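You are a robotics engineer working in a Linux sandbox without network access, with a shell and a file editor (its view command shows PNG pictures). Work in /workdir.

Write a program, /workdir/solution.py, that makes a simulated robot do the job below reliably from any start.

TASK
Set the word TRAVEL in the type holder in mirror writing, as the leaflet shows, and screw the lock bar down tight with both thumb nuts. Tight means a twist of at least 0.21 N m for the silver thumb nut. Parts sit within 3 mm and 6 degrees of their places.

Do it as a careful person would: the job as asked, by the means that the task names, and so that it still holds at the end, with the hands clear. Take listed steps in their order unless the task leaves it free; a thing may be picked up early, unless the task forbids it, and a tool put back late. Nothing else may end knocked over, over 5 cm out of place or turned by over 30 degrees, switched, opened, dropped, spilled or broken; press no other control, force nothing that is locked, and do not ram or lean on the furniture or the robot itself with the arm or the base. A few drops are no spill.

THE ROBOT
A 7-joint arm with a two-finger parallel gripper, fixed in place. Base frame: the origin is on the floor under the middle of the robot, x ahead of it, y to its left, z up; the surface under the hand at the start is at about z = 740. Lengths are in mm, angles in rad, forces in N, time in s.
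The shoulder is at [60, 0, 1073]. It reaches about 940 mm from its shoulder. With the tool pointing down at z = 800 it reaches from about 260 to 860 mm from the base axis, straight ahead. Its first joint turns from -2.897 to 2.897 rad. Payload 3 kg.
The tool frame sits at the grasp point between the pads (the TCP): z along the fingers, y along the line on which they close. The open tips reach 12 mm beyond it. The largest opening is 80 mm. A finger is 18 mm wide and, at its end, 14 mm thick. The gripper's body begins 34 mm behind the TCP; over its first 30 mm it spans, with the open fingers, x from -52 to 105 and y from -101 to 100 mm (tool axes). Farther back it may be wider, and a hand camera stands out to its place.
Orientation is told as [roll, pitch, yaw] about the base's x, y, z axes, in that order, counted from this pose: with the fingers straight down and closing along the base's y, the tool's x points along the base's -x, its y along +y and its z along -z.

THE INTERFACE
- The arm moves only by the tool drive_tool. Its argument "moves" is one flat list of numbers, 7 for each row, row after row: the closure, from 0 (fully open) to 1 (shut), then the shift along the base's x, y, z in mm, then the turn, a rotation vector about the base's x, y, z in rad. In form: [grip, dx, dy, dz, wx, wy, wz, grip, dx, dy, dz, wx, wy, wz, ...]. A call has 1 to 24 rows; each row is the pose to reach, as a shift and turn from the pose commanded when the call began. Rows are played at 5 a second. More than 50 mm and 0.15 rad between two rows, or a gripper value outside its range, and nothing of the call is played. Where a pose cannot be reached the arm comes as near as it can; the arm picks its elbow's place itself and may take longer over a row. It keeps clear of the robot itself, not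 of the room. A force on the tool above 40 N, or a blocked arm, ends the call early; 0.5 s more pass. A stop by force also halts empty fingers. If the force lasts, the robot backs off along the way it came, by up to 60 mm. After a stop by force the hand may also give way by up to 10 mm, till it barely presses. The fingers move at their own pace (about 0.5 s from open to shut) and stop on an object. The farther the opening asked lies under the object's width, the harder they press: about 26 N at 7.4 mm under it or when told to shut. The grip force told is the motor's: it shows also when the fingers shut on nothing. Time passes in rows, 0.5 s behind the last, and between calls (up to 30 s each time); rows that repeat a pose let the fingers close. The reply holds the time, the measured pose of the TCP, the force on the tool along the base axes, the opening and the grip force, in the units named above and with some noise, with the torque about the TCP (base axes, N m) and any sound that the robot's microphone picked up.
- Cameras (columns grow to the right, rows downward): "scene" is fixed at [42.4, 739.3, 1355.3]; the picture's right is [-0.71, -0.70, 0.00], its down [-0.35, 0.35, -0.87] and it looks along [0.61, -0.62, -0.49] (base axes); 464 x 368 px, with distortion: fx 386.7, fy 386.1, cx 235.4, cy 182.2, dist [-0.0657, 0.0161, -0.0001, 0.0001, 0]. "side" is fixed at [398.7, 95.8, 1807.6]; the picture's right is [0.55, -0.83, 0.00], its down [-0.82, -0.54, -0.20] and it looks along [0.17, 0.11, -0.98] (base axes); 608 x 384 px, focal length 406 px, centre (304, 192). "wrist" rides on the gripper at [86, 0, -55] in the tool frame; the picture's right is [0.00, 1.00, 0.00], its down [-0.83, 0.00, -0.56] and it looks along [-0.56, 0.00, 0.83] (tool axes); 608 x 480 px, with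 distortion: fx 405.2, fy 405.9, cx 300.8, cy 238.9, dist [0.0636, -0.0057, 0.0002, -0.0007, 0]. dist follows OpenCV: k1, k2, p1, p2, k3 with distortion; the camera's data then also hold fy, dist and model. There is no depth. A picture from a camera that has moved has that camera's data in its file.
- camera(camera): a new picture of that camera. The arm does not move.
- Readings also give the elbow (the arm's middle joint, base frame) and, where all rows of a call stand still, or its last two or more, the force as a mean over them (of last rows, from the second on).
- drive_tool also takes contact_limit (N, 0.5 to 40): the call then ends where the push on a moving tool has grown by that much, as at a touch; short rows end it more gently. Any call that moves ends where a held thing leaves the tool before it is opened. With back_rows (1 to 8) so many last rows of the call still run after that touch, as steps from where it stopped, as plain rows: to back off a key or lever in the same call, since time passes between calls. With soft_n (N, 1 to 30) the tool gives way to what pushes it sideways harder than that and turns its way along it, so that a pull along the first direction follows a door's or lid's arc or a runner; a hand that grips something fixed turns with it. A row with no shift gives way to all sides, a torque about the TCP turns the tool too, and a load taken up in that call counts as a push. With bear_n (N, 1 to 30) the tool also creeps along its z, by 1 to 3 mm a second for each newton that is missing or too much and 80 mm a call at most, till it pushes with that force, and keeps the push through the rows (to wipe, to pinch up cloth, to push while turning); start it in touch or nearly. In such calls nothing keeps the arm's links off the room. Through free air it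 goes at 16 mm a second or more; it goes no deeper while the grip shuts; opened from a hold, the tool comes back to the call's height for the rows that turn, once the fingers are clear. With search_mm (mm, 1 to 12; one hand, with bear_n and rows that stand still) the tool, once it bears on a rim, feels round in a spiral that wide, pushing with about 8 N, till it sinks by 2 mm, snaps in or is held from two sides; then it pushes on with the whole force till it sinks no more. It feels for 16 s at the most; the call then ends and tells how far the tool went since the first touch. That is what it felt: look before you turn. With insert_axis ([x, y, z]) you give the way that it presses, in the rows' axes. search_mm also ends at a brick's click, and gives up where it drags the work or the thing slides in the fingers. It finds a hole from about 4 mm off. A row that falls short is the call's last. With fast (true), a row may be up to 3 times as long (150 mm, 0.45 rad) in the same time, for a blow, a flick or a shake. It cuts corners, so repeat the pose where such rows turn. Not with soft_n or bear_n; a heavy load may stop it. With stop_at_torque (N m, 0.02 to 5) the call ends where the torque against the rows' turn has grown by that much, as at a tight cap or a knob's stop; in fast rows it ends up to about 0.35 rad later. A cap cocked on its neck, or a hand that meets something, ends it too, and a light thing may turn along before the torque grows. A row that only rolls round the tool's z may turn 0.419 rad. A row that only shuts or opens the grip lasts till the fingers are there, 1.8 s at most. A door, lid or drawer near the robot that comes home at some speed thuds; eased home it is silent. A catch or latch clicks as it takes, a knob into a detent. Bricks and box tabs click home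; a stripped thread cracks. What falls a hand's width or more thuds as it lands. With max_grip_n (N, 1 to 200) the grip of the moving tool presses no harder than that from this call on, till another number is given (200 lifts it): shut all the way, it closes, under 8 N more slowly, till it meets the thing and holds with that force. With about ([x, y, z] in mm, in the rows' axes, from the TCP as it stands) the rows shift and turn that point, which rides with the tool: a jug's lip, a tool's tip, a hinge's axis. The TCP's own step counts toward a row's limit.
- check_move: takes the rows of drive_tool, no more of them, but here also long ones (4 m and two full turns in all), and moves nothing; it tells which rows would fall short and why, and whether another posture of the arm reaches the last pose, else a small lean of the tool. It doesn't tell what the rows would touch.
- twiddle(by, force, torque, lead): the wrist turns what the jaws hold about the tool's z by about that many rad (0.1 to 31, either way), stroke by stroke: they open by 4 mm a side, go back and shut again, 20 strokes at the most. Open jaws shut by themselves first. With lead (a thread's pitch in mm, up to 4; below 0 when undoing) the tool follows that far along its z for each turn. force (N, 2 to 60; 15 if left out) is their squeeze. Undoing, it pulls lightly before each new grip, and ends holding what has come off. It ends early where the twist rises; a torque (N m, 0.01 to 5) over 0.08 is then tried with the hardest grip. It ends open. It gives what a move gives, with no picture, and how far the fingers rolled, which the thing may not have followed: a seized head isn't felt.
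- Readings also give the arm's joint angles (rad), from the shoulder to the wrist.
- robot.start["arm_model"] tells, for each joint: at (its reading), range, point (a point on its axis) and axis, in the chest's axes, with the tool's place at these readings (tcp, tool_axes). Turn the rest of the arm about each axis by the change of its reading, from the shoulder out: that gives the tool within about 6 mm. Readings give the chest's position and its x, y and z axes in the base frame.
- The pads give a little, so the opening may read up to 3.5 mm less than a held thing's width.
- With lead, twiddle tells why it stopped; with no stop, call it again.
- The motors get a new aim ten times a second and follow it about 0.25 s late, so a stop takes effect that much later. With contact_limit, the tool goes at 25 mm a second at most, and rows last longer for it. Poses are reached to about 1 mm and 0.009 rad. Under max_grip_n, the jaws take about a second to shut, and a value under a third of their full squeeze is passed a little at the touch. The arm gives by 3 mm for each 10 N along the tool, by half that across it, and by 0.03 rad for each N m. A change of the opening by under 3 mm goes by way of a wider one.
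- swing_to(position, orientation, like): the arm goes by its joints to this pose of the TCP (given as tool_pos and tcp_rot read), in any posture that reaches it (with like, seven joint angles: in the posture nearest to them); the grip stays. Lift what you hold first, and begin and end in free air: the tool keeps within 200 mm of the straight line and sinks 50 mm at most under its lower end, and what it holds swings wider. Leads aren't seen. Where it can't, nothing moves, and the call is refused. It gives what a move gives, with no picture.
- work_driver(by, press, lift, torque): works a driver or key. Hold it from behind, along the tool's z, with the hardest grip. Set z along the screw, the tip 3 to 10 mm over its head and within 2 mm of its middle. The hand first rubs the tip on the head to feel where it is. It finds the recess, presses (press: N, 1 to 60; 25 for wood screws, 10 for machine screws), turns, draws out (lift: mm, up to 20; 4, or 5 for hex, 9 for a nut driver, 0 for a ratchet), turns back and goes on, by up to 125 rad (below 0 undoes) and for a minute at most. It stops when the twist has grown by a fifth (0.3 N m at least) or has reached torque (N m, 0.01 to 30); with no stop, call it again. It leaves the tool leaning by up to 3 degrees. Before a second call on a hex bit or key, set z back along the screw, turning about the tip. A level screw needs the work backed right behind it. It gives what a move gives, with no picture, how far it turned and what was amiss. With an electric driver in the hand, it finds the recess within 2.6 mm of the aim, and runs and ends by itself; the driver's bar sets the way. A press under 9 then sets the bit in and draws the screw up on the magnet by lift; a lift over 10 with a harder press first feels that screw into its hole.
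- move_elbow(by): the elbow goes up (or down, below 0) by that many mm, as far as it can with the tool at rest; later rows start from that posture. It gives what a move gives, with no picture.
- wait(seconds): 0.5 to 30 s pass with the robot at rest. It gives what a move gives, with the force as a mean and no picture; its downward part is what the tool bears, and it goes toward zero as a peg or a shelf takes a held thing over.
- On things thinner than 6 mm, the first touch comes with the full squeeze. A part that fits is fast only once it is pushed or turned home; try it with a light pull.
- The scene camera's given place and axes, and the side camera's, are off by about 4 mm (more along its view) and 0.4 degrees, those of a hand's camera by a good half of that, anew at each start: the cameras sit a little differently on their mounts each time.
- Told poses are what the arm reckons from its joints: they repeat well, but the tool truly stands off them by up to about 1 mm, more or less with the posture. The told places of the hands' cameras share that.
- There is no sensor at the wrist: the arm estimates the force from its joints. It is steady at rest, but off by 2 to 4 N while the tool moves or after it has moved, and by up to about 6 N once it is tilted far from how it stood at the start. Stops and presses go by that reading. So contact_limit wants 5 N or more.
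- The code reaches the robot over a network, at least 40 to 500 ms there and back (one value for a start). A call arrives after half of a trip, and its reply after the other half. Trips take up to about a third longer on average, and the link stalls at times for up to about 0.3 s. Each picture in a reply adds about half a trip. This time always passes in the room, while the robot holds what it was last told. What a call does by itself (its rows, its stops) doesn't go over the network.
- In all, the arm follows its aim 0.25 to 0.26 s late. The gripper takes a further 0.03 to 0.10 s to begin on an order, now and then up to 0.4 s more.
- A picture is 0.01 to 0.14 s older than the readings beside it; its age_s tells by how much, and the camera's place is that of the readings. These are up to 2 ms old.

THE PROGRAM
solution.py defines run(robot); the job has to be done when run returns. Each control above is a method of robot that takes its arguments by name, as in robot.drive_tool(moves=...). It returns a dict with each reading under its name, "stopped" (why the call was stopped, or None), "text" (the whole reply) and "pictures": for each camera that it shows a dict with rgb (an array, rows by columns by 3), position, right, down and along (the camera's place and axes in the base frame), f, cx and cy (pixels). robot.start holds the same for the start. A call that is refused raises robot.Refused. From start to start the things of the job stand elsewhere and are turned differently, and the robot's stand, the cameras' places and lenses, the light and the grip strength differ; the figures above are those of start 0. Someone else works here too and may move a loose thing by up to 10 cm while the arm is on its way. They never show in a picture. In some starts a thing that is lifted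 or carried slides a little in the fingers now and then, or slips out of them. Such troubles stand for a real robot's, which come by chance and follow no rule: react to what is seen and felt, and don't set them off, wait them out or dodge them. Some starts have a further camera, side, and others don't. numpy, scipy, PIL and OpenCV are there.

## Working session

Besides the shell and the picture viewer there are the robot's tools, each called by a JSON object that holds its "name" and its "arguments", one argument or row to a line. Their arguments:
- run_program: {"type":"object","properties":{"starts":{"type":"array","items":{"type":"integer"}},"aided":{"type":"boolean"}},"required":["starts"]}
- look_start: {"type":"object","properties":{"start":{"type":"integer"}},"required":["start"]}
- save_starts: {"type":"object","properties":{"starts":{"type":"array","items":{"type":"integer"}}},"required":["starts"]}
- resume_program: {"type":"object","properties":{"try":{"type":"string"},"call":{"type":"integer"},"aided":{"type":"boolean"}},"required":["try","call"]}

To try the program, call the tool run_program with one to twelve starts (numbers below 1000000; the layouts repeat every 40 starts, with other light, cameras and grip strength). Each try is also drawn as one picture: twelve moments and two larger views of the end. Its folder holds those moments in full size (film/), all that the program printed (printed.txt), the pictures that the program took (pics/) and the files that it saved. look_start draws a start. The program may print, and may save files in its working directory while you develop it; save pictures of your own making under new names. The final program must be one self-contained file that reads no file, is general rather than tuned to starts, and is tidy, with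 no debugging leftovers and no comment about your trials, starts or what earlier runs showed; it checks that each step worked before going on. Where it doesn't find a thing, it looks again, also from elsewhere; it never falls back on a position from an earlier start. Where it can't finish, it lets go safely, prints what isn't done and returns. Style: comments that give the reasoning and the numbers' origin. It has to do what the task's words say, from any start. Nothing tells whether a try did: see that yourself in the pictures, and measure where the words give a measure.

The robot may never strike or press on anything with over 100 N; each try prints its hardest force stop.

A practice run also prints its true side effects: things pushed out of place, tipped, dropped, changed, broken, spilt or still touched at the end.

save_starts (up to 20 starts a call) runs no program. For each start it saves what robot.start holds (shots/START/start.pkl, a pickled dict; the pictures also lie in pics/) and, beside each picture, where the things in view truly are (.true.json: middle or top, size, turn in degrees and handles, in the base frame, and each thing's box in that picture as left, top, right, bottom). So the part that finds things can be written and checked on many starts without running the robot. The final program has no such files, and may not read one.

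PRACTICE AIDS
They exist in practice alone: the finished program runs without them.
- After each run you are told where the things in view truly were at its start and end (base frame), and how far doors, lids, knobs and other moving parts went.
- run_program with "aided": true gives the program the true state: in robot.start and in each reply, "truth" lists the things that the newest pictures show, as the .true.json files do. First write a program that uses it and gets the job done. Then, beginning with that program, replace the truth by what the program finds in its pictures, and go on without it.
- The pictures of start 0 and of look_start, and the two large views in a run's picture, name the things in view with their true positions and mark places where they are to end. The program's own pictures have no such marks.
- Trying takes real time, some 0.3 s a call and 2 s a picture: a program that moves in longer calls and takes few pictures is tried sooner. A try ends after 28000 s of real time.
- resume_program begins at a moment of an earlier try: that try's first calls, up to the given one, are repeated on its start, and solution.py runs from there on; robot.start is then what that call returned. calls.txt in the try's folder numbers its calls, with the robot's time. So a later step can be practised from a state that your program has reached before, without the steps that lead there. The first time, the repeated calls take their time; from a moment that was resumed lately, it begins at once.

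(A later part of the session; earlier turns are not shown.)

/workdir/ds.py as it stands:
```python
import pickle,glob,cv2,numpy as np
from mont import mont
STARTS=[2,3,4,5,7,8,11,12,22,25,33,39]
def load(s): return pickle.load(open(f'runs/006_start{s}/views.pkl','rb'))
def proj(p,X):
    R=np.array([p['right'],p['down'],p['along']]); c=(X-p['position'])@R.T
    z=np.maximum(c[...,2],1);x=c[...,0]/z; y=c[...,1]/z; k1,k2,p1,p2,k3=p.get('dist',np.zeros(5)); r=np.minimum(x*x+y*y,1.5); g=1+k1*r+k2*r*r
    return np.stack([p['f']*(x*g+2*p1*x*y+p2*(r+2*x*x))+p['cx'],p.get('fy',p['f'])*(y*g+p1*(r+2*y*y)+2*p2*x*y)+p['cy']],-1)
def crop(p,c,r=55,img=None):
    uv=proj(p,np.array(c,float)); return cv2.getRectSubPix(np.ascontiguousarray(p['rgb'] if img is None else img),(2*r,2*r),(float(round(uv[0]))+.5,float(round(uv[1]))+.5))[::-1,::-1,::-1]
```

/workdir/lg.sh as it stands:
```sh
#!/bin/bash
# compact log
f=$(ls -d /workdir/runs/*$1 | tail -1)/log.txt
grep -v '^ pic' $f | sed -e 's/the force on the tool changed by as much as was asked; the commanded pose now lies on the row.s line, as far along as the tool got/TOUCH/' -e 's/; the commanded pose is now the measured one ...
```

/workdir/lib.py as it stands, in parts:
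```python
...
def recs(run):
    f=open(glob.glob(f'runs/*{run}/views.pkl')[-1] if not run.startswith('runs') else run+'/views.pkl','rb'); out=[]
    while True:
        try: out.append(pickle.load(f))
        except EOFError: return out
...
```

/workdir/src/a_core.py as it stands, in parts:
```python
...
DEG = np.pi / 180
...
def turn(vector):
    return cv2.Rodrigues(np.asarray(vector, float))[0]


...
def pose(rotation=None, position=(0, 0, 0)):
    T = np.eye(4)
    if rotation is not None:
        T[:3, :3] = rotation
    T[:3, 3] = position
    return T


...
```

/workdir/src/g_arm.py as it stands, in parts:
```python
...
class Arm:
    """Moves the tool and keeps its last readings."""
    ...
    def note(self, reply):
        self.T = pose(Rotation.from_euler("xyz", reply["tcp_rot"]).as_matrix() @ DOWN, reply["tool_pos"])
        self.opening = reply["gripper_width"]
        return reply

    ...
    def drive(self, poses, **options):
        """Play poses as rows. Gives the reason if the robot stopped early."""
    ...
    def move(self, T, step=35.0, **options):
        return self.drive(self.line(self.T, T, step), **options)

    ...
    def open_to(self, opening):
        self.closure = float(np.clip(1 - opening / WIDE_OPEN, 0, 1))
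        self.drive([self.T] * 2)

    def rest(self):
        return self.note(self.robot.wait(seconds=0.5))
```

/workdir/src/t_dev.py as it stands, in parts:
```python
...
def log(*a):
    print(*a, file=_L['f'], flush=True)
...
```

```bash
cd /workdir && ls runs runs/012_start6 && cat runs/012_start6/*.json 2>/dev/null | head -50; ./lg.sh 012_start6 260 | head -50
```

```text
runs:
003_start0
004_start0
005_start0
006_start11
006_start12
006_start2
006_start22
006_start25
006_start3
006_start33
006_start39
006_start4
006_start5
006_start7
006_start8
007_start1
008_start1
009_start6
010_start6
011_start6
012_start6

runs/012_start6:
calls.txt
film
film.png
log.txt
moves.txt
pics
printed.txt
solution.py
views.pkl
back 126.9 [-0.17, -0.16, -0.17] [-0.7, -1.93, -1.23] 40.6 0.0 [([615.0, -80.0, 793.0], -97.0), ([615.0, 20.0, 776.0], -90.0)]
shut 126.9 [-0.22, -0.21, -0.21] [-2.5, -2.69, -0.74] 27.0 44.0 [([615.0, -80.0, 793.0], -98.0), ([615.0, 20.0, 776.0], -90.0)]
turn -0.14 118.8 [-0.18, -0.17, -0.17] [-0.95, -1.35, -1.4] 27.0 44.6 [([615.0, -80.0, 793.0], -106.0), ([615.0, 20.0, 776.0], -90.0)]
turn -0.05 110.9 [-0.06, -0.06, -0.04] [0.21, 0.55, -1.16] 27.0 44.1 [([615.0, -80.0, 793.0], -114.0), ([615.0, 20.0, 776.0], -90.0)]
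turn -0.04 102.8 [-0.08, -0.07, -0.07] [0.18, -1.44, -1.03] 27.0 44.1 [([615.0, -80.0, 793.0], -122.0), ([615.0, 20.0, 776.0], -90.0)]
turn 0.03 94.8 [0.01, 0.0, -0.02] [-0.3, -1.62, -1.53] 27.0 43.9 [([615.0, -80.0, 793.0], -130.0), ([615.0, 20.0, 776.0], -90.0)]
turn 0.13 87.0 [0.1, 0.04, 0.03] [-0.91, -1.49, -1.3] 27.0 43.9 [([615.0, -80.0, 793.0], -138.0), ([615.0, 20.0, 776.0], -90.0)]
turn 0.16 79.1 [0.12, 0.1, 0.1] [0.47, -2.03, 0.48] 27.0 43.9 [([615.0, -80.0, 793.0], -145.0), ([615.0, 20.0, 776.0], -90.0)]
turn 0.06 70.9 [-0.04, -0.06, -0.1] [-1.25, -2.68, -0.96] 27.0 44.0 [([615.0, -80.0, 793.0], -153.0), ([615.0, 20.0, 776.0], -90.0)]
turn -0.06 63.1 [-0.06, -0.15, -0.18] [-0.51, -2.56, -0.18] 27.0 44.1 [([615.0, -80.0, 793.0], -161.0), ([615.0, 20.0, 776.0], -90.0)]
turn -0.1 54.9 [-0.16, -0.23, -0.23] [-0.54, -1.48, -1.67] 26.7 43.9 [([615.0, -80.0, 793.0], -162.0), ([615.0, 20.0, 776.0], -90.0)]
open 54.9 [-0.2, -0.19, -0.2] [-1.28, -0.79, -1.58] 32.6 0.2 [([615.0, -80.0, 793.0], -162.0), ([615.0, 20.0, 776.0], -90.0)]
back 126.6 [-0.05, -0.05, -0.05] [-0.22, -2.03, -0.81] 32.6 0.1 [([615.0, -80.0, 793.0], -162.0), ([615.0, 20.0, 776.0], -90.0)]
shut 126.9 [0.2, 0.2, 0.14] [-2.68, -1.75, -1.49] 25.3 44.0 [([615.0, -80.0, 793.0], -163.0), ([615.0, 20.0, 776.0], -90.0)]
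turn 0.33 118.9 [0.25, 0.25, 0.28] [-1.77, -0.2, -1.18] 25.3 43.9 [([615.0, -80.0, 793.0], -172.0), ([615.0, 20.0, 776.0], -90.0)]
turn 0.65 111.1 [0.34, 0.13, 0.17] [-1.0, -1.48, -0.05] 25.3 44.5 [([615.0, -80.0, 793.0], -180.0), ([615.0, 20.0, 776.0], -90.0)]
turn 0.23 103.3 [0.05, -0.03, 0.01] [-0.69, 0.04, 0.21] 25.3 43.6 [([615.0, -80.0, 793.0], 172.0), ([615.0, 20.0, 776.0], -90.0)]
turn 0.24 95.2 [-0.1, -0.11, -0.11] [-1.93, 0.37, 0.38] 25.3 44.4 [([615.0, -80.0, 793.0], 165.0), ([615.0, 20.0, 776.0], -90.0)]
turn 0.5 87.1 [0.28, 0.17, 0.34] [-1.18, -0.59, 2.01] 25.9 44.4 [([615.0, -80.0, 793.0], 162.0), ([615.0, 20.0, 776.0], -90.0)]
turn 0.24 79.1 [0.14, 0.14, 0.14] [-0.98, -1.47, 0.18] 26.9 44.7 [([615.0, -80.0, 793.0], 161.0), ([615.0, 20.0, 776.0], -90.0)]
turn 0.1 71.0 [-0.01, -0.19, -0.19] [1.05, -2.11, -1.6] 27.0 44.5 [([615.0, -80.0, 793.0], 161.0), ([615.0, 20.0, 776.0], -90.0)]
turn -0.22 62.6 [-0.3, -0.39, -0.37] [0.62, -0.78, 0.6] 26.7 43.9 [([615.0, -80.0, 793.0], 161.0), ([615.0, 20.0, 776.0], -90.0)]
turn -0.39 54.2 [-0.48, -0.54, -0.52] [0.97, 0.17, 0.89] 25.6 43.5 [([615.0, -80.0, 793.0], 162.0), ([615.0, 20.0, 776.0], -90.0)]
open 54.7 [-0.26, -0.25, -0.24] [0.07, 0.13, -0.78] 32.6 0.0 [([615.0, -80.0, 793.0], 162.0), ([615.0, 20.0, 776.0], -90.0)]
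back 126.6 [-0.06, -0.05, -0.05] [0.89, -2.92, -1.09] 32.6 0.1 [([615.0, -80.0, 793.0], 162.0), ([615.0, 20.0, 776.0], -90.0)]
shut 126.9 [-0.09, -0.03, -0.06] [0.19, -1.22, 0.85] 26.6 44.4 [([614.0, -80.0, 793.0], 162.0), ([615.0, 20.0, 776.0], -90.0)]
turn 0.21 118.8 [0.09, 0.14, 0.11] [0.17, -2.07, 0.47] 27.0 43.9 [([614.0, -80.0, 793.0], 162.0), ([615.0, 20.0, 776.0], -90.0)]
turn 0.03 110.7 [-0.28, -0.32, -0.28] [-0.9, -1.63, -0.9] 26.9 44.1 [([614.0, -80.0, 793.0], 162.0), ([615.0, 20.0, 776.0], -90.0)]
turn -0.18 102.5 [-0.38, -0.43, -0.28] [-1.08, -1.89, -0.58] 25.9 43.7 [([614.0, -80.0, 793.0], 163.0), ([615.0, 20.0, 776.0], -90.0)]
turn 0.23 95.0 [0.2, 0.17, 0.17] [-1.3, -2.47, 0.15] 25.3 44.3 [([614.0, -80.0, 793.0], 163.0), ([615.0, 20.0, 776.0], -90.0)]
turn 0.4 87.4 [0.23, 0.16, 0.09] [-0.82, -0.63, -0.78] 25.9 44.1 [([614.0, -80.0, 793.0], 161.0), ([615.0, 20.0, 776.0], -90.0)]
turn 0.25 79.1 [0.03, 0.04, -0.08] [-3.49, -1.11, -0.37] 26.7 43.9 [([614.0, -80.0, 793.0], 161.0), ([615.0, 20.0, 776.0], -90.0)]
turn 0.09 70.8 [-0.05, -0.12, -0.14] [-0.28, -2.06, 0.03] 27.0 43.6 [([614.0, -80.0, 793.0], 161.0), ([615.0, 20.0, 776.0], -90.0)]
turn -0.3 62.7 [-0.38, -0.48, -0.35] [0.82, 0.32, -0.12] 26.7 43.8 [([614.0, -80.0, 793.0], 161.0), ([615.0, 20.0, 776.0], -90.0)]
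turn -0.28 54.3 [-0.43, -0.45, -0.49] [-3.66, -3.01, -0.42] 25.8 44.0 [([614.0, -80.0, 793.0], 162.0), ([615.0, 20.0, 776.0], -90.0)]
open 54.8 [-0.24, -0.24, -0.22] [-2.75, -2.44, -1.09] 32.6 0.0 [([614.0, -80.0, 793.0], 162.0), ([615.0, 20.0, 776.0], -90.0)]
END cpu 1.41678638
```

```bash
cd /workdir && python3 -c "
import json,glob
f=glob.glob('shots/1/pics/*scene.true.json')[0]
for t in json.load(open(f)) if isinstance(json.load(open(f)),list) else json.load(open(f)).get('things',[]): print(t)
"; cat summ.txt | head -42 | cut -c1-260
```

```text
{'name': 'brass letter v type', 'centre': [585.0, 118.0, 769.0], 'size': [20.0, 20.0, 38.0], 'yaw': 137.0, 'tilt': 0, 'foot_top_z': [750.0, 788.0], 'box': [237, 207, 245, 220]}
{'name': 'brass letter e type', 'centre': [741.0, 491.0, 769.0], 'size': [20.0, 20.0, 38.0], 'yaw': -81.0, 'tilt': 0, 'foot_top_z': [750.0, 788.0], 'box': [98, 254, 110, 269]}
{'name': 'brass letter t type', 'centre': [724.0, 315.0, 769.0], 'size': [20.0, 20.0, 38.0], 'yaw': 102.0, 'tilt': 0, 'foot_top_z': [750.0, 788.0], 'box': [152, 219, 163, 234]}
{'name': 'brass letter a type', 'centre': [566.0, 160.0, 769.0], 'size': [20.0, 20.0, 38.0], 'yaw': -99.0, 'tilt': 0, 'foot_top_z': [750.0, 788.0], 'box': [231, 218, 240, 233]}
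{'name': 'brass letter l type', 'centre': [616.0, -146.0, 769.0], 'size': [20.0, 20.0, 38.0], 'yaw': 175.0, 'tilt': 0, 'foot_top_z': [750.0, 788.0], 'box': [286, 155, 294, 168]}
{'name': 'brass letter r type', 'centre': [838.0, 208.0, 769.0], 'size': [20.0, 20.0, 38.0], 'yaw': -22.0, 'tilt': 0, 'foot_top_z': [750.0, 788.0], 'box': [157, 178, 165, 192]}
{'name': 'lock bar', 'centre': [775.0, 170.0, 765.0], 'size': [230.0, 34.0, 6.0], 'yaw': -90.0, 'tilt': 0, 'foot_top_z': [762.0, 768.0], 'box': [151, 167, 214, 215]}
{'name': 'silver thumb nut', 'centre': [605.0, 376.0, 757.0], 'size': [28.0, 28.0, 14.0], 'yaw': -158.0, 'tilt': 0, 'foot_top_z': [750.0, 764.0], 'box': [164, 262, 175, 272]}
{'name': 'silver thumb nut', 'centre': [796.0, -98.0, 757.0], 'size': [28.0, 28.0, 14.0], 'yaw': 34.0, 'tilt': 0, 'foot_top_z': [750.0, 764.0], 'box': [235, 140, 243, 148]}
{'name': 'brass letter f type', 'centre': [705.0, -20.0, 769.0], 'size': [20.0, 20.0, 38.0], 'yaw': -90.0, 'tilt': 0, 'foot_top_z': [750.0, 788.0], 'box': [239, 161, 247, 175]}
stopped None
text time: 0.0
tool_pos: [418.5, -245.7, 1082.5]
tcp_rot: [0.0, 0.0, 0.0]
ft_force: [0.0, 0.0, 0.0]
torque: [0.0, 0.0, 0.0]
gripper_width: 80.0
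grasp_force: 0.0
joint angles: [0.208, -0.48, -0.737, 2.4, -0.349, 1.134, -0.316]
elbow: [-18.1, -72.9, 1380.9]
chest position: [-0.1, 0.1, 1072.9]
chest axes: [[1.0, 0.0, 0.0], [0.0, 1.0, 0.0], [0.0, 0.0, 1.0]]
time 0.0
tool_pos [418.5, -245.7, 1082.5]
tcp_rot [0.0, 0.0, 0.0]
ft_force [0.0, 0.0, 0.0]
torque [0.0, 0.0, 0.0]
gripper_width 80.0
grasp_force 0.0
joint angles [0.208, -0.48, -0.737, 2.4, -0.349, 1.134, -0.316]
elbow [-18.1, -72.9, 1380.9]
chest position [-0.1, 0.1, 1072.9]
chest axes [[1.0, 0.0, 0.0], [0.0, 1.0, 0.0], [0.0, 0.0, 1.0]]
arm_model {'at': [0.20804, -0.48049, -0.73618, 2.39983, -0.34872, 1.13464, -0.3166], 'range': [[-2.86234, 2.86234], [-1.72788, 1.72788], [-2.86234, 2.86234], [0.10472, 3.03687], [-2.86234, 2.86234], [-0.57596, 3.12414], [-3.64774, 2.07694]], 'point': [[60.0, 0
== 0 [418.5, -245.7, 1082.5] [0.0, 0.0, 0.0] ['scene', 'wrist', 'side'] [-0.1, 0.1, 1072.9] [  42.4  739.3 1355.3]
    brass letter a type [792, 250, 769] [20.0, 20.0, 38.0] -177.0 0
    brass letter e type [794, 444, 769] [20.0, 20.0, 38.0] -8.0 0
    brass letter l type [710, -46, 769] [20.0, 20.0, 38.0] -63.0 0
    brass letter r type [754, 71, 769] [20.0, 20.0, 38.0] -175.0 0
    brass letter t type [710, 503, 769] [20.0, 20.0, 38.0] -132.0 0
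    brass letter v type [478, 125, 750] [20.0, 20.0, 38.0] 176.0 91
    lock bar [725, 220, 765] [230.0, 34.0, 6.0] -90.0 0
    pink t-shirt [438, -475, 763] None None None
    silver thumb nut [716, 372, 757] [28.0, 28.0, 14.0] 150.0 0
    silver thumb nut [786, -2, 757] [28.0, 28.0, 14.0] -173.0 0
== 1 [438.0, -165.2, 1076.7] [0.0, 0.0, 0.0] ['scene', 'wrist', 'side'] [-0.1, -0.1, 1073.0] [  28.9  728.5 1824.5]
    brass letter a type [566, 160, 769] [20.0, 20.0, 38.0] -99.0 0
    brass letter e type [741, 491, 769] [20.0, 20.0, 38.0] -81.0 0
    brass letter f type [705, -20, 769] [20.0, 20.0, 38.0] -90.0 0
    brass letter l type [616, -146, 769] [20.0, 20.0, 38.0] 175.0 0
    brass letter r type [838, 208, 769] [20.0, 20.0, 38.0] -22.0 0
    brass letter t type [724, 315, 769] [20.0, 20.0, 38.0] 102.0 0
```

```bash
cd /workdir && ./lg.sh 011_start6 420 | tail -12; tail -22 runs/011_start6/solution.py; grep -h twiddle runs/009_start6/log.txt | cut -c1-500 | head -4
```

```text
[-0.011, 0.002, 1.04]
[([615.0, -80.0, 793.0], -162.0, {}), ([615.0, 20.0, 776.0], -90.0, {})]
 #36 twiddle {'by': 1.0471975511965976, 'lead': 1.0, 'torque': 0.3} | None | time: 885.6 ; tool_pos: [614.9, -80.6, 802.3] ; ft_force: [-2.4, -2.0, -0.4] ; mean force: [-2.41, -1.77, -0.24] ; torque: [0.04, -0.07, -0.09] ; gripper_width: 42.6 ; grasp_force: 0.1 ; fingers rolled: 1.047 ; strokes: 1
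[-0.002, 0.001, 1.044]
[([615.0, -80.0, 793.0], -162.0, {}), ([615.0, 20.0, 776.0], -90.0, {})]
 #39 twiddle {'by': 1.0471975511965976, 'lead': 1.0, 'torque': 0.3} | None | time: 897.1 ; tool_pos: [614.6, -80.9, 802.5] ; ft_force: [-0.3, -1.0, -1.7] ; mean force: [0.04, -0.6, -1.75] ; torque: [-0.45, 0.09, -0.2] ; gripper_width: 41.4 ; grasp_force: 0.1 ; fingers rolled: 1.047 ; strokes: 1
[-0.007, -0.003, 1.051]
[([615.0, -80.0, 793.0], -163.0, {}), ([615.0, 20.0, 776.0], -90.0, {})]
 #42 twiddle {'by': 1.0471975511965976, 'lead': 1.0, 'torque': 0.3} | None | time: 908.6 ; tool_pos: [614.3, -81.1, 803.0] ; ft_force: [-0.5, -2.5, 0.5] ; mean force: [-0.52, -2.64, 0.33] ; torque: [-0.16, 0.09, -0.06] ; gripper_width: 42.6 ; grasp_force: 0.0 ; fingers rolled: 1.047 ; strokes: 1
[-0.009, 0.005, 1.04]
[([615.0, -80.0, 793.0], -163.0, {}), ([615.0, 20.0, 776.0], -90.0, {})]
END cpu 1.094222046
_run = run
def run(robot):
    _L.update(f=open('log.txt', 'w'), c=open('moves.txt', 'w'), v=open('views.pkl', 'wb'), n=0)
    try: _run(_Robot(robot))
    except Exception:
        log(traceback.format_exc()); print(traceback.format_exc()[-400:])
    log('END cpu', time.process_time())

def _run(robot):
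    arm=Arm(robot)
    base=arm.T@pose(turn(-30*DEG*Z))
    def at(a,dz=0): 
        T=base@pose(turn(a*DEG*Z)); T[2,3]=arm.T[2,3]+dz; return T
    def tr(): log([(t['centre'],t['yaw'],{k:v for k,v in t.items() if k not in ('name','centre','yaw','size','tilt','foot_top_z')}) for t in robot.camera(camera='wrist')['truth'] if 'nut' in t['name'] and t['centre'][2]>770 or 'holder' in t['name']])
    arm.move(at(30,-2.5))
    n=0
    for k in range(14):
        arm.move(at(-30))
        d=arm.note(robot.twiddle(by=np.pi/3,lead=1.0,torque=0.3)); arm.closure=1-arm.opening/80
        log(d['tcp_rot']); tr()
        n+=bool(d['stopped'])
        if n>=3: break
  #248 twiddle {'by': 31, 'torque': 0.3, 'lead': 1.0} | the grip shut on nothing | time: 488.6 ; tool_pos: [615.4, -80.3, 814.0] ; ft_force: [1.1, -2.3, -0.7] ; mean force: [0.85, -2.36, -0.84] ; torque: [-0.1, 0.28, -0.16] ; gripper_width: 0.0 ; grasp_force: 0.1 ; fingers rolled: 4.014 ; strokes: 2
  #251 twiddle {'by': 31, 'torque': 0.3, 'lead': 1.0} | the jaws are shut, and hold nothing | time: 492.7 ; tool_pos: [615.4, -80.3, 814.0] ; ft_force: [0.8, -2.6, -1.2] ; mean force: [0.89, -2.48, -1.11] ; torque: [-0.07, 0.29, -0.2] ; gripper_width: 0.0 ; grasp_force: 0.1 ; fingers rolled: 0.0 ; strokes: 0
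  #254 twiddle {'by': 31, 'torque': 0.3, 'lead': 1.0} | the jaws are shut, and hold nothing | time: 496.8 ; tool_pos: [615.4, -80.3, 814.0] ; ft_force: [0.8, -2.5, -1.1] ; mean force: [0.74, -2.32, -1.14] ; torque: [-0.12, 0.27, -0.21] ; gripper_width: 0.0 ; grasp_force: 0.0 ; fingers rolled: 0.0 ; strokes: 0
  #257 twiddle {'by': 31, 'torque': 0.3, 'lead': 1.0} | the jaws are shut, and hold nothing | time: 500.8 ; tool_pos: [615.4, -80.3, 814.0] ; ft_force: [0.3, -1.9, -1.4] ; mean force: [0.47, -2.05, -1.42] ; torque: [-0.17, 0.26, -0.24] ; gripper_width: 0.0 ; grasp_force: 0.0 ; fingers rolled: 0.0 ; strokes: 0
```

```bash
cd /workdir && tail -5 runs/012_start6/calls.txt; cat runs/012_start6/printed.txt | head; grep -n "twiddle" runs/009_start6/calls.txt | head -3; sed -n 240,250p runs/009_start6/calls.txt | cut -c1-200
```

```text
523 1052.5 s drive_tool
524 1053.8 s wait
525 1055.1 s wait
526 1056.4 s wait
527 1056.7 s camera
248:248 488.6 s twiddle
251:251 492.7 s twiddle
254:254 496.8 s twiddle
240 430.8 s wait
241 431.1 s camera
242 432.6 s drive_tool
243 433.6 s drive_tool
244 435.0 s drive_tool
245 439.8 s drive_tool
246 441.1 s wait
247 441.3 s camera
248 488.6 s twiddle
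249 489.9 s wait
250 490.2 s camera
```

```bash
cd /workdir && cat > src/t_x1.py <<'E'

def _run(robot):
    arm=Arm(robot)
    base=arm.T@pose(turn(-30*DEG*Z)); base[:2,3]=614.8,-80.7
    def at(a,dz=0): 
        T=base@pose(turn(a*DEG*Z)); T[2,3]=801.5; return T
    def tr(tag):
        d=arm.rest()
        log(tag,round(d['tcp_rot'][2]/DEG,1),d['torque'][2],d['gripper_width'],d['grasp_force'],[(t['centre'],t['yaw']) for t in robot.camera(camera='wrist')['truth'] if 'nut' in t['name'] and t['centre'][2]>770 or 'holder' in t['name']])
    for N in (6,10,15,20,25,30,36,200):
      for k in range(2):
        arm.move(at(-37)); arm.closure=1; arm.drive([arm.T]*8,max_grip_n=N)
        arm.drive([at(a) for a in np.arange(-36,37,1.)]); tr(f'N {N}')
        arm.open_to(33)
E
./build.sh dev x1
```

```text
1688 solution.py
```

{"name": "resume_program", "arguments": {
  "try": "011_start6",
  "call": 347,
  "aided": true
}}

```text
start 6: the program ran to its end; ended at 1292 s after 144 calls; force stops 0; side effects: none; picture: runs/013_start6/film.png
truly, at the start (base frame, mm): brass letter v type middle [496.0, -47.0, 759.0], turned -84.0 degrees; brass letter e type middle [551.0, 62.0, 769.0], turned 156.0 degrees; brass letter t type middle [493.0, 186.0, 759.0], turned 120.0 degrees; brass letter a type middle [547.0, -286.0, 769.0], turned -84.0 degrees; brass letter l type middle [497.0, -190.0, 759.0], turned 45.0 degrees; brass letter r type middle [787.0, 41.0, 769.0], turned 121.0 degrees; lock bar middle [725.0, 20.0, 765.0], turned -90.0 degrees; silver thumb nut middle [537.0, 302.0, 757.0], turned -48.0 degrees; silver thumb nut middle [758.0, -133.0, 757.0], turned 122.0 degrees; brass letter f type middle [655.0, -170.0, 769.0], turned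 -90.0 degrees; type holder middle [615.0, 20.0, 776.0], turned -90.0 degrees; green project board middle [655.0, 20.0, 751.0], turned -90.0 degrees
truly, at the end (base frame, mm): brass letter v type middle [616.0, 32.0, 783.0], turned -91.0 degrees; brass letter e type middle [616.0, 57.0, 783.0], turned -91.0 degrees; brass letter t type middle [615.0, -42.0, 783.0], turned -91.0 degrees; brass letter a type middle [615.0, 7.0, 783.0], turned -91.0 degrees; brass letter l type middle [616.0, 81.0, 783.0], turned -91.0 degrees; brass letter r type middle [615.0, -17.0, 783.0], turned -91.0 degrees; lock bar middle [616.0, 20.0, 783.0], turned 89.0 degrees; silver thumb nut middle [538.0, 302.0, 757.0], turned -48.0 degrees; silver thumb nut middle [615.0, -80.0, 793.0], turned 162.0 degrees; brass letter f type middle [656.0, -170.0, 769.0], turned -90.0 degrees; type holder middle [616.0, 20.0, 776.0], turned -91.0 degrees; green project board middle [656.0, 20.0, 751.0], turned -90.0 degrees; journal title leaflet middle [927.0, 18.0, 873.0], turned -91.0 degrees; brass letter k type middle [586.0, 270.0, 769.0], turned -90.0 degrees
```

```bash
cd /workdir && ./lg.sh start6 260 | head -50
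```

```text
N 6 54.3 -0.03 26.6 5.1 [([615.0, -80.0, 793.0], -143.0), ([615.0, 20.0, 776.0], -90.0)]
N 6 54.0 -0.08 25.9 5.7 [([615.0, -80.0, 793.0], -146.0), ([615.0, 20.0, 776.0], -90.0)]
N 10 53.8 0.0 27.2 8.6 [([615.0, -80.0, 793.0], -160.0), ([615.0, 20.0, 776.0], -90.0)]
N 10 53.8 0.01 27.4 9.0 [([615.0, -80.0, 793.0], -162.0), ([615.0, 20.0, 776.0], -90.0)]
N 15 53.7 -0.04 27.4 13.8 [([615.0, -80.0, 793.0], -164.0), ([615.0, 20.0, 776.0], -90.0)]
N 15 53.5 -0.13 27.4 14.7 [([615.0, -80.0, 793.0], -167.0), ([615.0, 20.0, 776.0], -90.0)]
N 20 54.2 -0.04 27.2 23.2 [([615.0, -80.0, 793.0], -175.0), ([615.0, 20.0, 776.0], -90.0)]
N 20 54.3 -0.07 27.0 22.3 [([615.0, -80.0, 793.0], -178.0), ([615.0, 20.0, 776.0], -90.0)]
N 25 54.3 0.31 26.6 27.8 [([615.0, -80.0, 793.0], 177.0), ([615.0, 20.0, 776.0], -90.0)]
N 25 54.1 0.17 26.2 27.9 [([615.0, -80.0, 793.0], 174.0), ([615.0, 20.0, 776.0], -90.0)]
N 30 54.2 0.08 25.9 27.8 [([615.0, -80.0, 793.0], 172.0), ([615.0, 20.0, 776.0], -90.0)]
N 30 54.4 -0.05 25.8 27.0 [([615.0, -80.0, 793.0], 170.0), ([615.0, 20.0, 776.0], -90.0)]
N 36 54.1 0.22 25.4 34.1 [([615.0, -80.0, 793.0], 168.0), ([615.0, 20.0, 776.0], -90.0)]
N 36 53.8 -0.22 25.3 34.0 [([615.0, -80.0, 793.0], 166.0), ([615.0, 20.0, 776.0], -90.0)]
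N 200 53.4 -0.22 25.3 43.8 [([615.0, -80.0, 793.0], 164.0), ([615.0, 20.0, 776.0], -91.0)]
N 200 53.4 -0.31 25.6 43.8 [([615.0, -80.0, 793.0], 162.0), ([616.0, 20.0, 776.0], -91.0)]
END cpu 1.374840001
```

```bash
cd /workdir
cat > src/t_x1.py <<'E'

def _run(robot):
    arm=Arm(robot)
    base=arm.T@pose(turn(-30*DEG*Z)); base[:2,3]=614.8,-80.7
    def at(a,dz=0): 
        T=base@pose(turn(a*DEG*Z)); T[2,3]=801.5; return T
    def tr(tag):
        d=arm.rest()
        log(tag,round(d['tcp_rot'][2]/DEG,1),d['torque'][2],d['gripper_width'],d['grasp_force'],[(t['centre'],t['yaw']) for t in robot.camera(camera='wrist')['truth'] if 'nut' in t['name'] and t['centre'][2]>770 or 'holder' in t['name']])
    for N,st in ((15,1),(15,4),(15,8),(15,16),(15,23.5)):
      for k in range(3):
        arm.move(at(-37)); arm.closure=1; arm.drive([arm.T]*8,max_grip_n=N)
        T=arm.T
        arm.drive([T@pose(turn(a*DEG*Z)) for a in np.arange(st,72.1,st)]); tr(f'N {N} step {st}')
        arm.open_to(33)
E
./build.sh dev x1
```

```text
1689 solution.py
```

{"name": "resume_program", "arguments": {
  "try": "011_start6",
  "call": 347,
  "aided": true
}}

```text
start 6: the program ran to its end; ended at 1084 s after 96 calls; force stops 0; side effects: none; picture: runs/014_start6/film.png
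truly, at the start (base frame, mm): brass letter v type middle [496.0, -47.0, 759.0], turned -84.0 degrees; brass letter e type middle [551.0, 62.0, 769.0], turned 156.0 degrees; brass letter t type middle [493.0, 186.0, 759.0], turned 120.0 degrees; brass letter a type middle [547.0, -286.0, 769.0], turned -84.0 degrees; brass letter l type middle [497.0, -190.0, 759.0], turned 45.0 degrees; brass letter r type middle [787.0, 41.0, 769.0], turned 121.0 degrees; lock bar middle [725.0, 20.0, 765.0], turned -90.0 degrees; silver thumb nut middle [537.0, 302.0, 757.0], turned -48.0 degrees; silver thumb nut middle [758.0, -133.0, 757.0], turned 122.0 degrees; brass letter f type middle [655.0, -170.0, 769.0], turned -90.0 degrees; type holder middle [615.0, 20.0, 776.0], turned -90.0 degrees; green project board middle [655.0, 20.0, 751.0], turned -90.0 degrees
truly, at the end (base frame, mm): brass letter v type middle [615.0, 32.0, 783.0], turned -90.0 degrees; brass letter e type middle [615.0, 56.0, 783.0], turned -90.0 degrees; brass letter t type middle [615.0, -42.0, 783.0], turned -90.0 degrees; brass letter a type middle [615.0, 7.0, 783.0], turned -90.0 degrees; brass letter l type middle [615.0, 81.0, 783.0], turned -90.0 degrees; brass letter r type middle [615.0, -17.0, 783.0], turned -90.0 degrees; lock bar middle [615.0, 20.0, 783.0], turned 90.0 degrees; silver thumb nut middle [537.0, 302.0, 757.0], turned -48.0 degrees; silver thumb nut middle [614.0, -80.0, 793.0], turned -172.0 degrees; brass letter f type middle [655.0, -170.0, 769.0], turned -90.0 degrees; type holder middle [615.0, 20.0, 776.0], turned -90.0 degrees; green project board middle [655.0, 20.0, 751.0], turned -90.0 degrees; journal title leaflet middle [927.0, 18.0, 873.0], turned -91.0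 degrees; brass letter k type middle [585.0, 270.0, 769.0], turned -90.0 degrees
```

```bash
cd /workdir && ./lg.sh start6 260 | head -50
```

```text
N 15 step 1 55.2 0.02 25.6 12.6 [([615.0, -80.0, 793.0], -147.0), ([615.0, 20.0, 776.0], -90.0)]
N 15 step 1 54.8 -0.21 27.4 15.1 [([615.0, -80.0, 793.0], -162.0), ([615.0, 20.0, 776.0], -90.0)]
N 15 step 1 55.1 0.05 27.4 13.8 [([614.0, -80.0, 793.0], -165.0), ([615.0, 20.0, 776.0], -90.0)]
N 15 step 4 54.6 -0.27 27.4 13.8 [([615.0, -80.0, 793.0], -166.0), ([615.0, 20.0, 776.0], -90.0)]
N 15 step 4 54.9 -0.11 27.5 14.3 [([615.0, -80.0, 793.0], -166.0), ([615.0, 20.0, 776.0], -90.0)]
N 15 step 4 54.6 -0.12 27.5 14.7 [([615.0, -80.0, 793.0], -167.0), ([615.0, 20.0, 776.0], -90.0)]
N 15 step 8 54.9 -0.33 27.5 12.2 [([615.0, -80.0, 793.0], -167.0), ([615.0, 20.0, 776.0], -90.0)]
N 15 step 8 54.9 -0.26 27.5 13.2 [([614.0, -80.0, 793.0], -167.0), ([615.0, 20.0, 776.0], -90.0)]
N 15 step 8 54.7 -0.21 27.5 13.2 [([614.0, -80.0, 793.0], -167.0), ([615.0, 20.0, 776.0], -90.0)]
N 15 step 16 62.8 -0.05 27.5 12.5 [([614.0, -80.0, 793.0], -168.0), ([615.0, 20.0, 776.0], -90.0)]
N 15 step 16 62.5 0.09 27.4 13.0 [([614.0, -80.0, 793.0], -169.0), ([615.0, 20.0, 776.0], -90.0)]
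N 15 step 16 62.9 0.02 27.4 12.7 [([614.0, -81.0, 793.0], -169.0), ([615.0, 19.0, 776.0], -90.0)]
N 15 step 23.5 56.3 -0.18 27.5 13.3 [([614.0, -81.0, 793.0], -169.0), ([615.0, 19.0, 776.0], -90.0)]
N 15 step 23.5 56.1 -0.25 27.5 13.7 [([614.0, -80.0, 793.0], -171.0), ([615.0, 20.0, 776.0], -90.0)]
N 15 step 23.5 56.4 0.12 27.5 13.0 [([614.0, -80.0, 793.0], -172.0), ([615.0, 20.0, 776.0], -90.0)]
END cpu 0.967411475
```

```bash
cd /workdir && cat > src/t_x1.py <<'E'

def _run(robot):
    arm=Arm(robot)
    base=arm.T@pose(turn(-30*DEG*Z)); base[:2,3]=614.8,-80.7
    def at(a,dz=0): 
        T=base@pose(turn(a*DEG*Z)); T[2,3]=801.5; return T
    def yaw(): return [t['yaw'] for t in robot.camera(camera='wrist')['truth'] if 'nut' in t['name'] and t['centre'][2]>770][0]
    for tq in (0.1,0.1,0.15,0.21,0.21,0.3,0.3,0.4,0.5,0.7):
        y=yaw(); a=-((y-90-15)%30+15)
        arm.move(at(a))
        d=arm.note(robot.twiddle(by=np.pi/3,lead=1.0,torque=tq,force=60)); arm.closure=1-arm.opening/80
        log('   ->',tq,a,y,yaw())
        arm.open_to(33)
E
./build.sh dev x1
```

```text
1687 solution.py
```

{"name": "resume_program", "arguments": {
  "try": "011_start6",
  "call": 347,
  "aided": true
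}}

```text
start 6: the program ran to its end; ended at 1020 s after 50 calls; force stops 0; side effects: none; picture: runs/015_start6/film.png
truly, at the start (base frame, mm): brass letter v type middle [496.0, -47.0, 759.0], turned -84.0 degrees; brass letter e type middle [551.0, 62.0, 769.0], turned 156.0 degrees; brass letter t type middle [493.0, 186.0, 759.0], turned 120.0 degrees; brass letter a type middle [547.0, -286.0, 769.0], turned -84.0 degrees; brass letter l type middle [497.0, -190.0, 759.0], turned 45.0 degrees; brass letter r type middle [787.0, 41.0, 769.0], turned 121.0 degrees; lock bar middle [725.0, 20.0, 765.0], turned -90.0 degrees; silver thumb nut middle [537.0, 302.0, 757.0], turned -48.0 degrees; silver thumb nut middle [758.0, -133.0, 757.0], turned 122.0 degrees; brass letter f type middle [655.0, -170.0, 769.0], turned -90.0 degrees; type holder middle [615.0, 20.0, 776.0], turned -90.0 degrees; green project board middle [655.0, 20.0, 751.0], turned -90.0 degrees
truly, at the end (base frame, mm): brass letter v type middle [615.0, 32.0, 783.0], turned -90.0 degrees; brass letter e type middle [615.0, 57.0, 783.0], turned -90.0 degrees; brass letter t type middle [614.0, -42.0, 783.0], turned -90.0 degrees; brass letter a type middle [615.0, 7.0, 783.0], turned -90.0 degrees; brass letter l type middle [615.0, 81.0, 783.0], turned -90.0 degrees; brass letter r type middle [614.0, -17.0, 783.0], turned -90.0 degrees; lock bar middle [614.0, 20.0, 783.0], turned 90.0 degrees; silver thumb nut middle [537.0, 302.0, 757.0], turned -48.0 degrees; silver thumb nut middle [614.0, -80.0, 793.0], turned 162.0 degrees; brass letter f type middle [655.0, -170.0, 769.0], turned -90.0 degrees; type holder middle [615.0, 20.0, 776.0], turned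 -90.0 degrees; green project board middle [655.0, 20.0, 751.0], turned -90.0 degrees; journal title leaflet middle [927.0, 18.0, 873.0], turned -91.0 degrees; brass letter k type middle [585.0, 270.0, 769.0], turned -90.0 degrees
```

```bash
cd /workdir && ./lg.sh start6 460 | sed 's/ft_force.*torque: /tq /' | head -50
```

```text
 #3 twiddle {'by': 1.0471975511965976, 'lead': 1.0, 'torque': 0.1, 'force': 60} | the twist at the wrist rose to the torque asked for | time: 870.2 ; tool_pos: [614.2, -80.3, 801.8] ; tq [-0.39, -0.01, -0.16] ; gripper_width: 39.2 ; grasp_force: 0.1 ; fingers rolled: 0.716 ; strokes: 2
 -> 0.1 -23.0 -97.0 -152.0
 #8 twiddle {'by': 1.0471975511965976, 'lead': 1.0, 'torque': 0.1, 'force': 60} | the twist at the wrist rose to the torque asked for | time: 886.8 ; tool_pos: [614.2, -80.9, 801.4] ; tq [-0.09, 0.19, -0.05] ; gripper_width: 41.9 ; grasp_force: 0.1 ; fingers rolled: 0.0 ; strokes: 2
 -> 0.1 -28.0 -152.0 -153.0
 #13 twiddle {'by': 1.0471975511965976, 'lead': 1.0, 'torque': 0.15, 'force': 60} | the twist at the wrist rose to the torque asked for | time: 901.6 ; tool_pos: [614.3, -80.7, 801.4] ; tq [-0.14, -0.08, -0.09] ; gripper_width: 41.9 ; grasp_force: 0.1 ; fingers rolled: 0.035 ; strokes: 2
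 -> 0.15 -27.0 -153.0 -158.0
 #18 twiddle {'by': 1.0471975511965976, 'lead': 1.0, 'torque': 0.21, 'force': 60} | the twist at the wrist rose to the torque asked for | time: 917.8 ; tool_pos: [614.2, -80.7, 801.2] ; tq [-0.22, -0.3, -0.21] ; gripper_width: 42.2 ; grasp_force: 0.1 ; fingers rolled: 0.384 ; strokes: 2
 -> 0.21 -22.0 -158.0 -160.0
 #23 twiddle {'by': 1.0471975511965976, 'lead': 1.0, 'torque': 0.21, 'force': 60} | the twist at the wrist rose to the torque asked for | time: 934.8 ; tool_pos: [614.3, -80.8, 801.4] ; tq [-0.31, -0.24, -0.04] ; gripper_width: 42.2 ; grasp_force: 0.1 ; fingers rolled: 0.279 ; strokes: 2
 -> 0.21 -20.0 -160.0 -159.0
 #28 twiddle {'by': 1.0471975511965976, 'lead': 1.0, 'torque': 0.3, 'force': 60} | the twist at the wrist rose to the torque asked for | time: 952.6 ; tool_pos: [614.2, -80.7, 801.1] ; tq [-0.26, -0.08, -0.34] ; gripper_width: 42.6 ; grasp_force: 0.0 ; fingers rolled: 0.541 ; strokes: 2
 -> 0.3 -21.0 -159.0 -176.0
 #33 twiddle {'by': 1.0471975511965976, 'lead': 1.0, 'torque': 0.3, 'force': 60} | the twist at the wrist rose to the torque asked for | time: 968.5 ; tool_pos: [614.5, -80.9, 801.3] ; tq [-0.13, 0.24, 0.01] ; gripper_width: 40.2 ; grasp_force: 0.0 ; fingers rolled: 0.035 ; strokes: 2
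 -> 0.3 -34.0 -176.0 -178.0
 #38 twiddle {'by': 1.0471975511965976, 'lead': 1.0, 'torque': 0.4, 'force': 60} | the twist at the wrist rose to the torque asked for | time: 984.1 ; tool_pos: [614.5, -80.8, 801.4] ; tq [-0.32, -0.05, -0.2] ; gripper_width: 40.2 ; grasp_force: 0.0 ; fingers rolled: 0.035 ; strokes: 2
 -> 0.4 -32.0 -178.0 178.0
 #43 twiddle {'by': 1.0471975511965976, 'lead': 1.0, 'torque': 0.5, 'force': 60} | the twist at the wrist rose to the torque asked for | time: 1000.0 ; tool_pos: [614.4, -80.9, 801.4] ; tq [-0.16, -0.11, -0.24] ; gripper_width: 40.2 ; grasp_force: 0.0 ; fingers rolled: 0.035 ; strokes: 2
 -> 0.5 -28.0 178.0 172.0
 #48 twiddle {'by': 1.0471975511965976, 'lead': 1.0, 'torque': 0.7, 'force': 60} | None | time: 1018.3 ; tool_pos: [614.3, -80.5, 801.1] ; tq [0.11, 0.25, -0.14] ; gripper_width: 40.3 ; grasp_force: 0.1 ; fingers rolled: 1.047 ; strokes: 2
 -> 0.7 -22.0 172.0 162.0
END cpu 0.903908225
```

```bash
cd /workdir
cat > /tmp/a.py <<'E'
from lib import *
R=recs('009_start6')
last=None
for i,r in enumerate(R):
    t=[(x['name'][:14],x['centre'][:2],x['yaw']) for x in r['truth'] if 'holder' in x['name'] or 'board' in x['name']]
    if t!=last and len(t)==2: print(i,t); last=t
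E
PYTHONPATH=. python3 /tmp/a.py; ./lg.sh 009_start6 240 | head -70
```

```text
corr [ 0.465 -0.884 -1.534 0.001 0.003 -0.001] holder [614.534 18.93 749.843] -90.1093838357575
survey
 update [5, 6, 7, 8, 9, 10, 11, 12] 5.6s ['+bar@[724.2 18.5 764.8] t0 y90 s0.0', '+F@[ 654.6 -171.4 768.4] t0 y-89 s1.8', '+None@[495.3 -47.9 758.8] t0 y-84 s0.0', '+E@[550.6 60.5 768.7] t0 y157 s1.2', '+T@[492.8 184.8 758.1] t0 y121 s1.8',
plan 0.0s T@[492.8 184.8 758.1] t0 y121 s1.8 k 89 final at [ 0. 0. 31.5] lean 15->15 cost 0.3 [404.463 0.345 -1.859]
 update [13] 0.2s ['T@[492.6 185.1 758.4] t0 y119 s2.0', 'nut@[536.8 299.6 756.9] t0 y-3 s0.0'] [] doubts []
hold [-0.221 -0.362 -0.144 -0.003 0. 0.002] 0.77 first [-0.918 -0.384 -0.197 -0.002 -0.035 0.001] 0.81 15 opening 15.7
holder [ 0.1 0.1 0.146 0. -0. -0.001] 0.9881947024996661
 off [ 0.656 -0.032 0.087 0.003 -0. -0.001]
 #56 drive_tool {'contact_limit': 5} | stopped in row 16: TOUCH | time: 105.3 ; tool_pos: [614.6, -40.9, 795.4] ; ft_force: [-1.5, -1.1, 0.8] ; torque: [-0.15, -0.02, -0.31] ; gripper_width: 15.7 ; grasp_force: 43.4
 down [ 0.97 -0.434 0.106 0.001 -0. -0.001]
 update [15] 0.1s ['nut@[ 756.7 -134.1 756.9] t0 y-104 s0.0'] [] doubts []
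placed [-0.908 -0.464 -0.353 -0.001 -0. 0. ] True
inspect
 update [16, 17] 0.3s ['bar@[724.6 18.7 764.2] t0 y90 s0.0', 'R@[786.5 39.7 768.5] t0 y122 s2.1'] [] doubts []
plan 1.6s R@[786.5 39.7 768.5] t0 y122 s2.1 k 692 REST [704. 258. 750.] t0 at [ 0. 0. 31.5] lean 15->15 cost 0.2 [605.54 0.438 -0.57 ]
 update [18] 0.1s ['R@[786.2 39.8 768.7] t0 y122 s2.0'] [] doubts []
hold [-0.443 -0.747 -0.986 -0.001 -0.067 0.002] 0.78 first [-0.713 -0.764 -0.729 -0.001 -0.06 0.001] 0.79 15 opening 17.8
 update [19] 0.0s [] [] doubts []
 #82 drive_tool {'contact_limit': 5} | stopped in row 6: TOUCH | time: 150.7 ; tool_pos: [705.1, 257.9, 781.5] ; ft_force: [-1.0, -0.5, -1.5] ; torque: [-0.24, 0.09, -0.12] ; gripper_width: 17.8 ; grasp_force: 44.0
plan 0.0s R@[704.2 257.8 770.3] t0 y30 s2.0 k 99 final at [ 0. 0. 31.5] lean 0->0 cost 0.1 [612.036 0.728 -0.139]
 update [20] 0.1s ['R@[703.9 257.9 768.7] t0 y29 s2.3'] [] doubts []
hold [-1.808 -0.545 0.249 -0.003 -0.019 0. ] 0.83 first [-1.842 -0.551 0.275 -0.002 -0.019 0. ] 0.77 15 opening 15.7
holder [-0.068 -0.199 -0.002 -0. -0. -0. ] 0.9757948252609764
 off [-0.178 0.268 -0.134 0.001 -0.003 0.002]
 #101 drive_tool {'contact_limit': 5} | stopped in row 17: TOUCH | time: 186.7 ; tool_pos: [615.5, -16.3, 795.7] ; ft_force: [-2.4, -2.2, -0.6] ; torque: [-0.12, -0.02, -0.11] ; gripper_width: 15.7 ; grasp_force: 44.1
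 down [-0.086 0.47 0.367 -0.001 0.002 -0. ]
 update [22] 0.2s ['None@[495.4 -48. 758.8] t0 y-82 s0.0'] [] doubts []
placed [ 0.012 0.49 -0.373 0.001 0.002 0. ] True
inspect
 update [23, 24] 0.2s ['V@[495.5 -48.4 758.7] t0 y-85 s2.1'] [] doubts []
inspect
 update [25, 26] 0.2s ['F@[ 654.5 -171.5 768.6] t0 y-90 s1.8', 'L@[ 496.6 -191.3 758.8] t0 y45 s1.7', 'A@[ 546.2 -286.9 768.8] t0 y-85 s2.1'] [] doubts []
plan 0.0s A@[ 546.2 -286.9 768.8] t0 y-85 s2.1 k 99 final at [ 0. 0. 31.5] lean 0->0 cost 0.1 [483.998 0.448 0.944]
 update [27] 0.1s ['A@[ 546.3 -287.3 768.9] t0 y-85 s2.3'] [] doubts []
hold [ 0.073 0.319 0.069 0. -0.002 0.001] 0.69 first [ 0.444 0.284 -0.162 -0.001 -0.034 0.001] 0.76 15 opening 15.8
holder [-0.086 0.129 0.026 -0. -0. 0. ] 0.9900008255644915
 off [ 0.579 0.225 0.045 -0.001 0.002 0. ]
 #134 drive_tool {'contact_limit': 5} | stopped in row 16: TOUCH | time: 244.2 ; tool_pos: [615.2, 6.2, 795.4] ; ft_force: [-2.4, -1.1, 0.5] ; torque: [-0.23, -0.06, 0.04] ; gripper_width: 15.7 ; grasp_force: 44.2
 down [-0.32 0.231 -0.056 -0.001 0.002 0. ]
 update [29] 0.3s ['bar@[724.6 18.9 764.6] t0 y90 s0.0', 'V@[495.8 -47.7 758.7] t0 y-81 s2.1', 'E@[550.9 61.1 768.6] t0 y156 s3.1'] [] doubts []
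placed [ 0.251 0.267 0.057 0.001 0.002 -0. ] True
plan 0.0s V@[495.8 -47.7 758.7] t0 y-81 s2.1 k 109 final at [ 0. 0. 31.5] lean 15->15 cost 0.5 [379.228 0.341 1.154]
 update [30] 0.1s ['V@[495.4 -47.6 759. ] t0 y-85 s2.1'] [] doubts []
hold [ 0.039 -0.412 -0.147 0.001 -0.001 -0.001] 0.76 first [ 0.53 -0.439 -0.229 -0.001 -0.034 -0.001] 0.73 15 opening 15.7
holder [-0.044 0.035 0.107 0. 0. 0.001] 0.964929098556704
 off [-0.625 0.512 -0.176 -0.007 -0.004 0.001]
 #154 drive_tool {'contact_limit': 5} | stopped in row 17: TOUCH | time: 275.9 ; tool_pos: [614.7, 31.1, 796.0] ; ft_force: [-1.9, -1.4, 0.6] ; torque: [-0.24, -0.15, -0.25] ; gripper_width: 15.7 ; grasp_force: 44.0
 down [ 0.055 -0.386 -0. -0. 0.003 -0.008]
 update [32] 0.5s ['bar@[724.6 18.9 764.5] t0 y90 s0.0', 'E@[551. 61.2 768.6] t0 y155 s2.6'] [] doubts [([704., -49., 764.])]
placed [-0.151 -0.316 0.013 0.002 0.003 0.007] True
plan 0.0s E@[551. 61.2 768.6] t0 y155 s2.6 k 506 final at [ 0. 0. 31.5] lean 8->8 cost 0.2 [437.336 0.496 0.52 ]
 update [33] 0.1s ['E@[550.5 60.9 769. ] t0 y156 s2.5'] [] doubts [([704., -49., 764.])]
hold [ 0.032 1.073 1.848 -0.002 0.151 -0. ] 0.72 first [ 0.03 1.064 1.841 -0.002 0.15 -0. ] 0.68 15 opening 15.7
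holder [-0. -0.135 0.051 0. 0. -0.001] 0.995124815151549
 off [ 0.542 -0.711 0.142 -0.006 0.004 -0. ]
 #175 drive_tool {'contact_limit': 5} | stopped in row 7: TOUCH | time: 310.3 ; tool_pos: [615.5, 53.4, 809.6] ; ft_force: [-1.9, -1.4, -1.2] ; torque: [-0.09, 0.01, -0.09] ; gripper_width: 15.7 ; grasp_force: 43.8
 down [ 0.096 -0.266 -12.354 -0.004 0.004 -0. ]
 #178 drive_tool {'bear_n': 8, 'search_mm': 3, 'insert_axis': [0, 0, -1]} | stopped in row 5: it sank and bears again, or is held from two sides | time: 316.7 ; tool_pos: [615.2, 52.3, 803.0] ; ft_force: [-1.3, 0.2, 0.7] ; mean force: [-4.4
 search [ 1.328 0.059 -5.778 0.002 0.001 -0.005]
 update [36] 0.0s [] [] doubts [([704., -49., 764.])]
placed [ 1.472 -0.014 5.747 0.003 -0.001 0.005] True
plan 0.0s L@[ 496.6 -191.3 758.8] t0 y45 s1.7 k 104 final at [ 0. 0. 31.5] lean 8->7 cost 0.1 [409.671 0.352 -1.129]
 update [37] 0.1s ['L@[ 496.3 -191.2 758.7] t0 y44 s2.4'] [] doubts [([704., -49., 764.])]
hold [-3.067 -0.642 1.171 -0.002 0.072 0. ] 0.78 first [-3.246 -0.649 1.365 -0.001 0.076 0. ] 0.72 15 opening 15.7
holder [ 0.093 0.12 -0.042 0. -0. 0.001] 0.9444504503528799
 off [ 0.606 0.023 -0.172 -0.002 0.002 -0.002]
 #199 drive_tool {'contact_limit': 5} | stopped in row 17: TOUCH | time: 355.0 ; tool_pos: [615.5, 83.9, 798.1] ; ft_force: [0.4, -1.0, 0.1] ; torque: [-0.33, -0.05, 0.03] ; gripper_width: 15.7 ; grasp_force: 44.1
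 down [-0.455 0.229 -0.836 -0.002 0.004 0.002]
 update [39] 0.1s ['bar@[724.4 18.7 764.5] t0 y90 s0.0'] [] doubts [([704., -49., 764.])]
placed [ 0.377 0.28 0.791 0.002 0.004 -0.002] TrueTraceback (most recent call last):
  File "/tmp/a.py", line 1, in <module>
    from lib import *
  File "/workdir/lib.py", line 2, in <module>
    for f in sorted(glob.glob('src/[a-m]_*.py')): exec(compile(open(f).read(),f,'exec'))
                                                  ~~~~^^^^^^^^^^^^^^^^^^^^^^^^^^^^^^^^^^
  File "src/a_core.py", line 14, in <module>
    import cv2
ModuleNotFoundError: No module named 'cv2'
```

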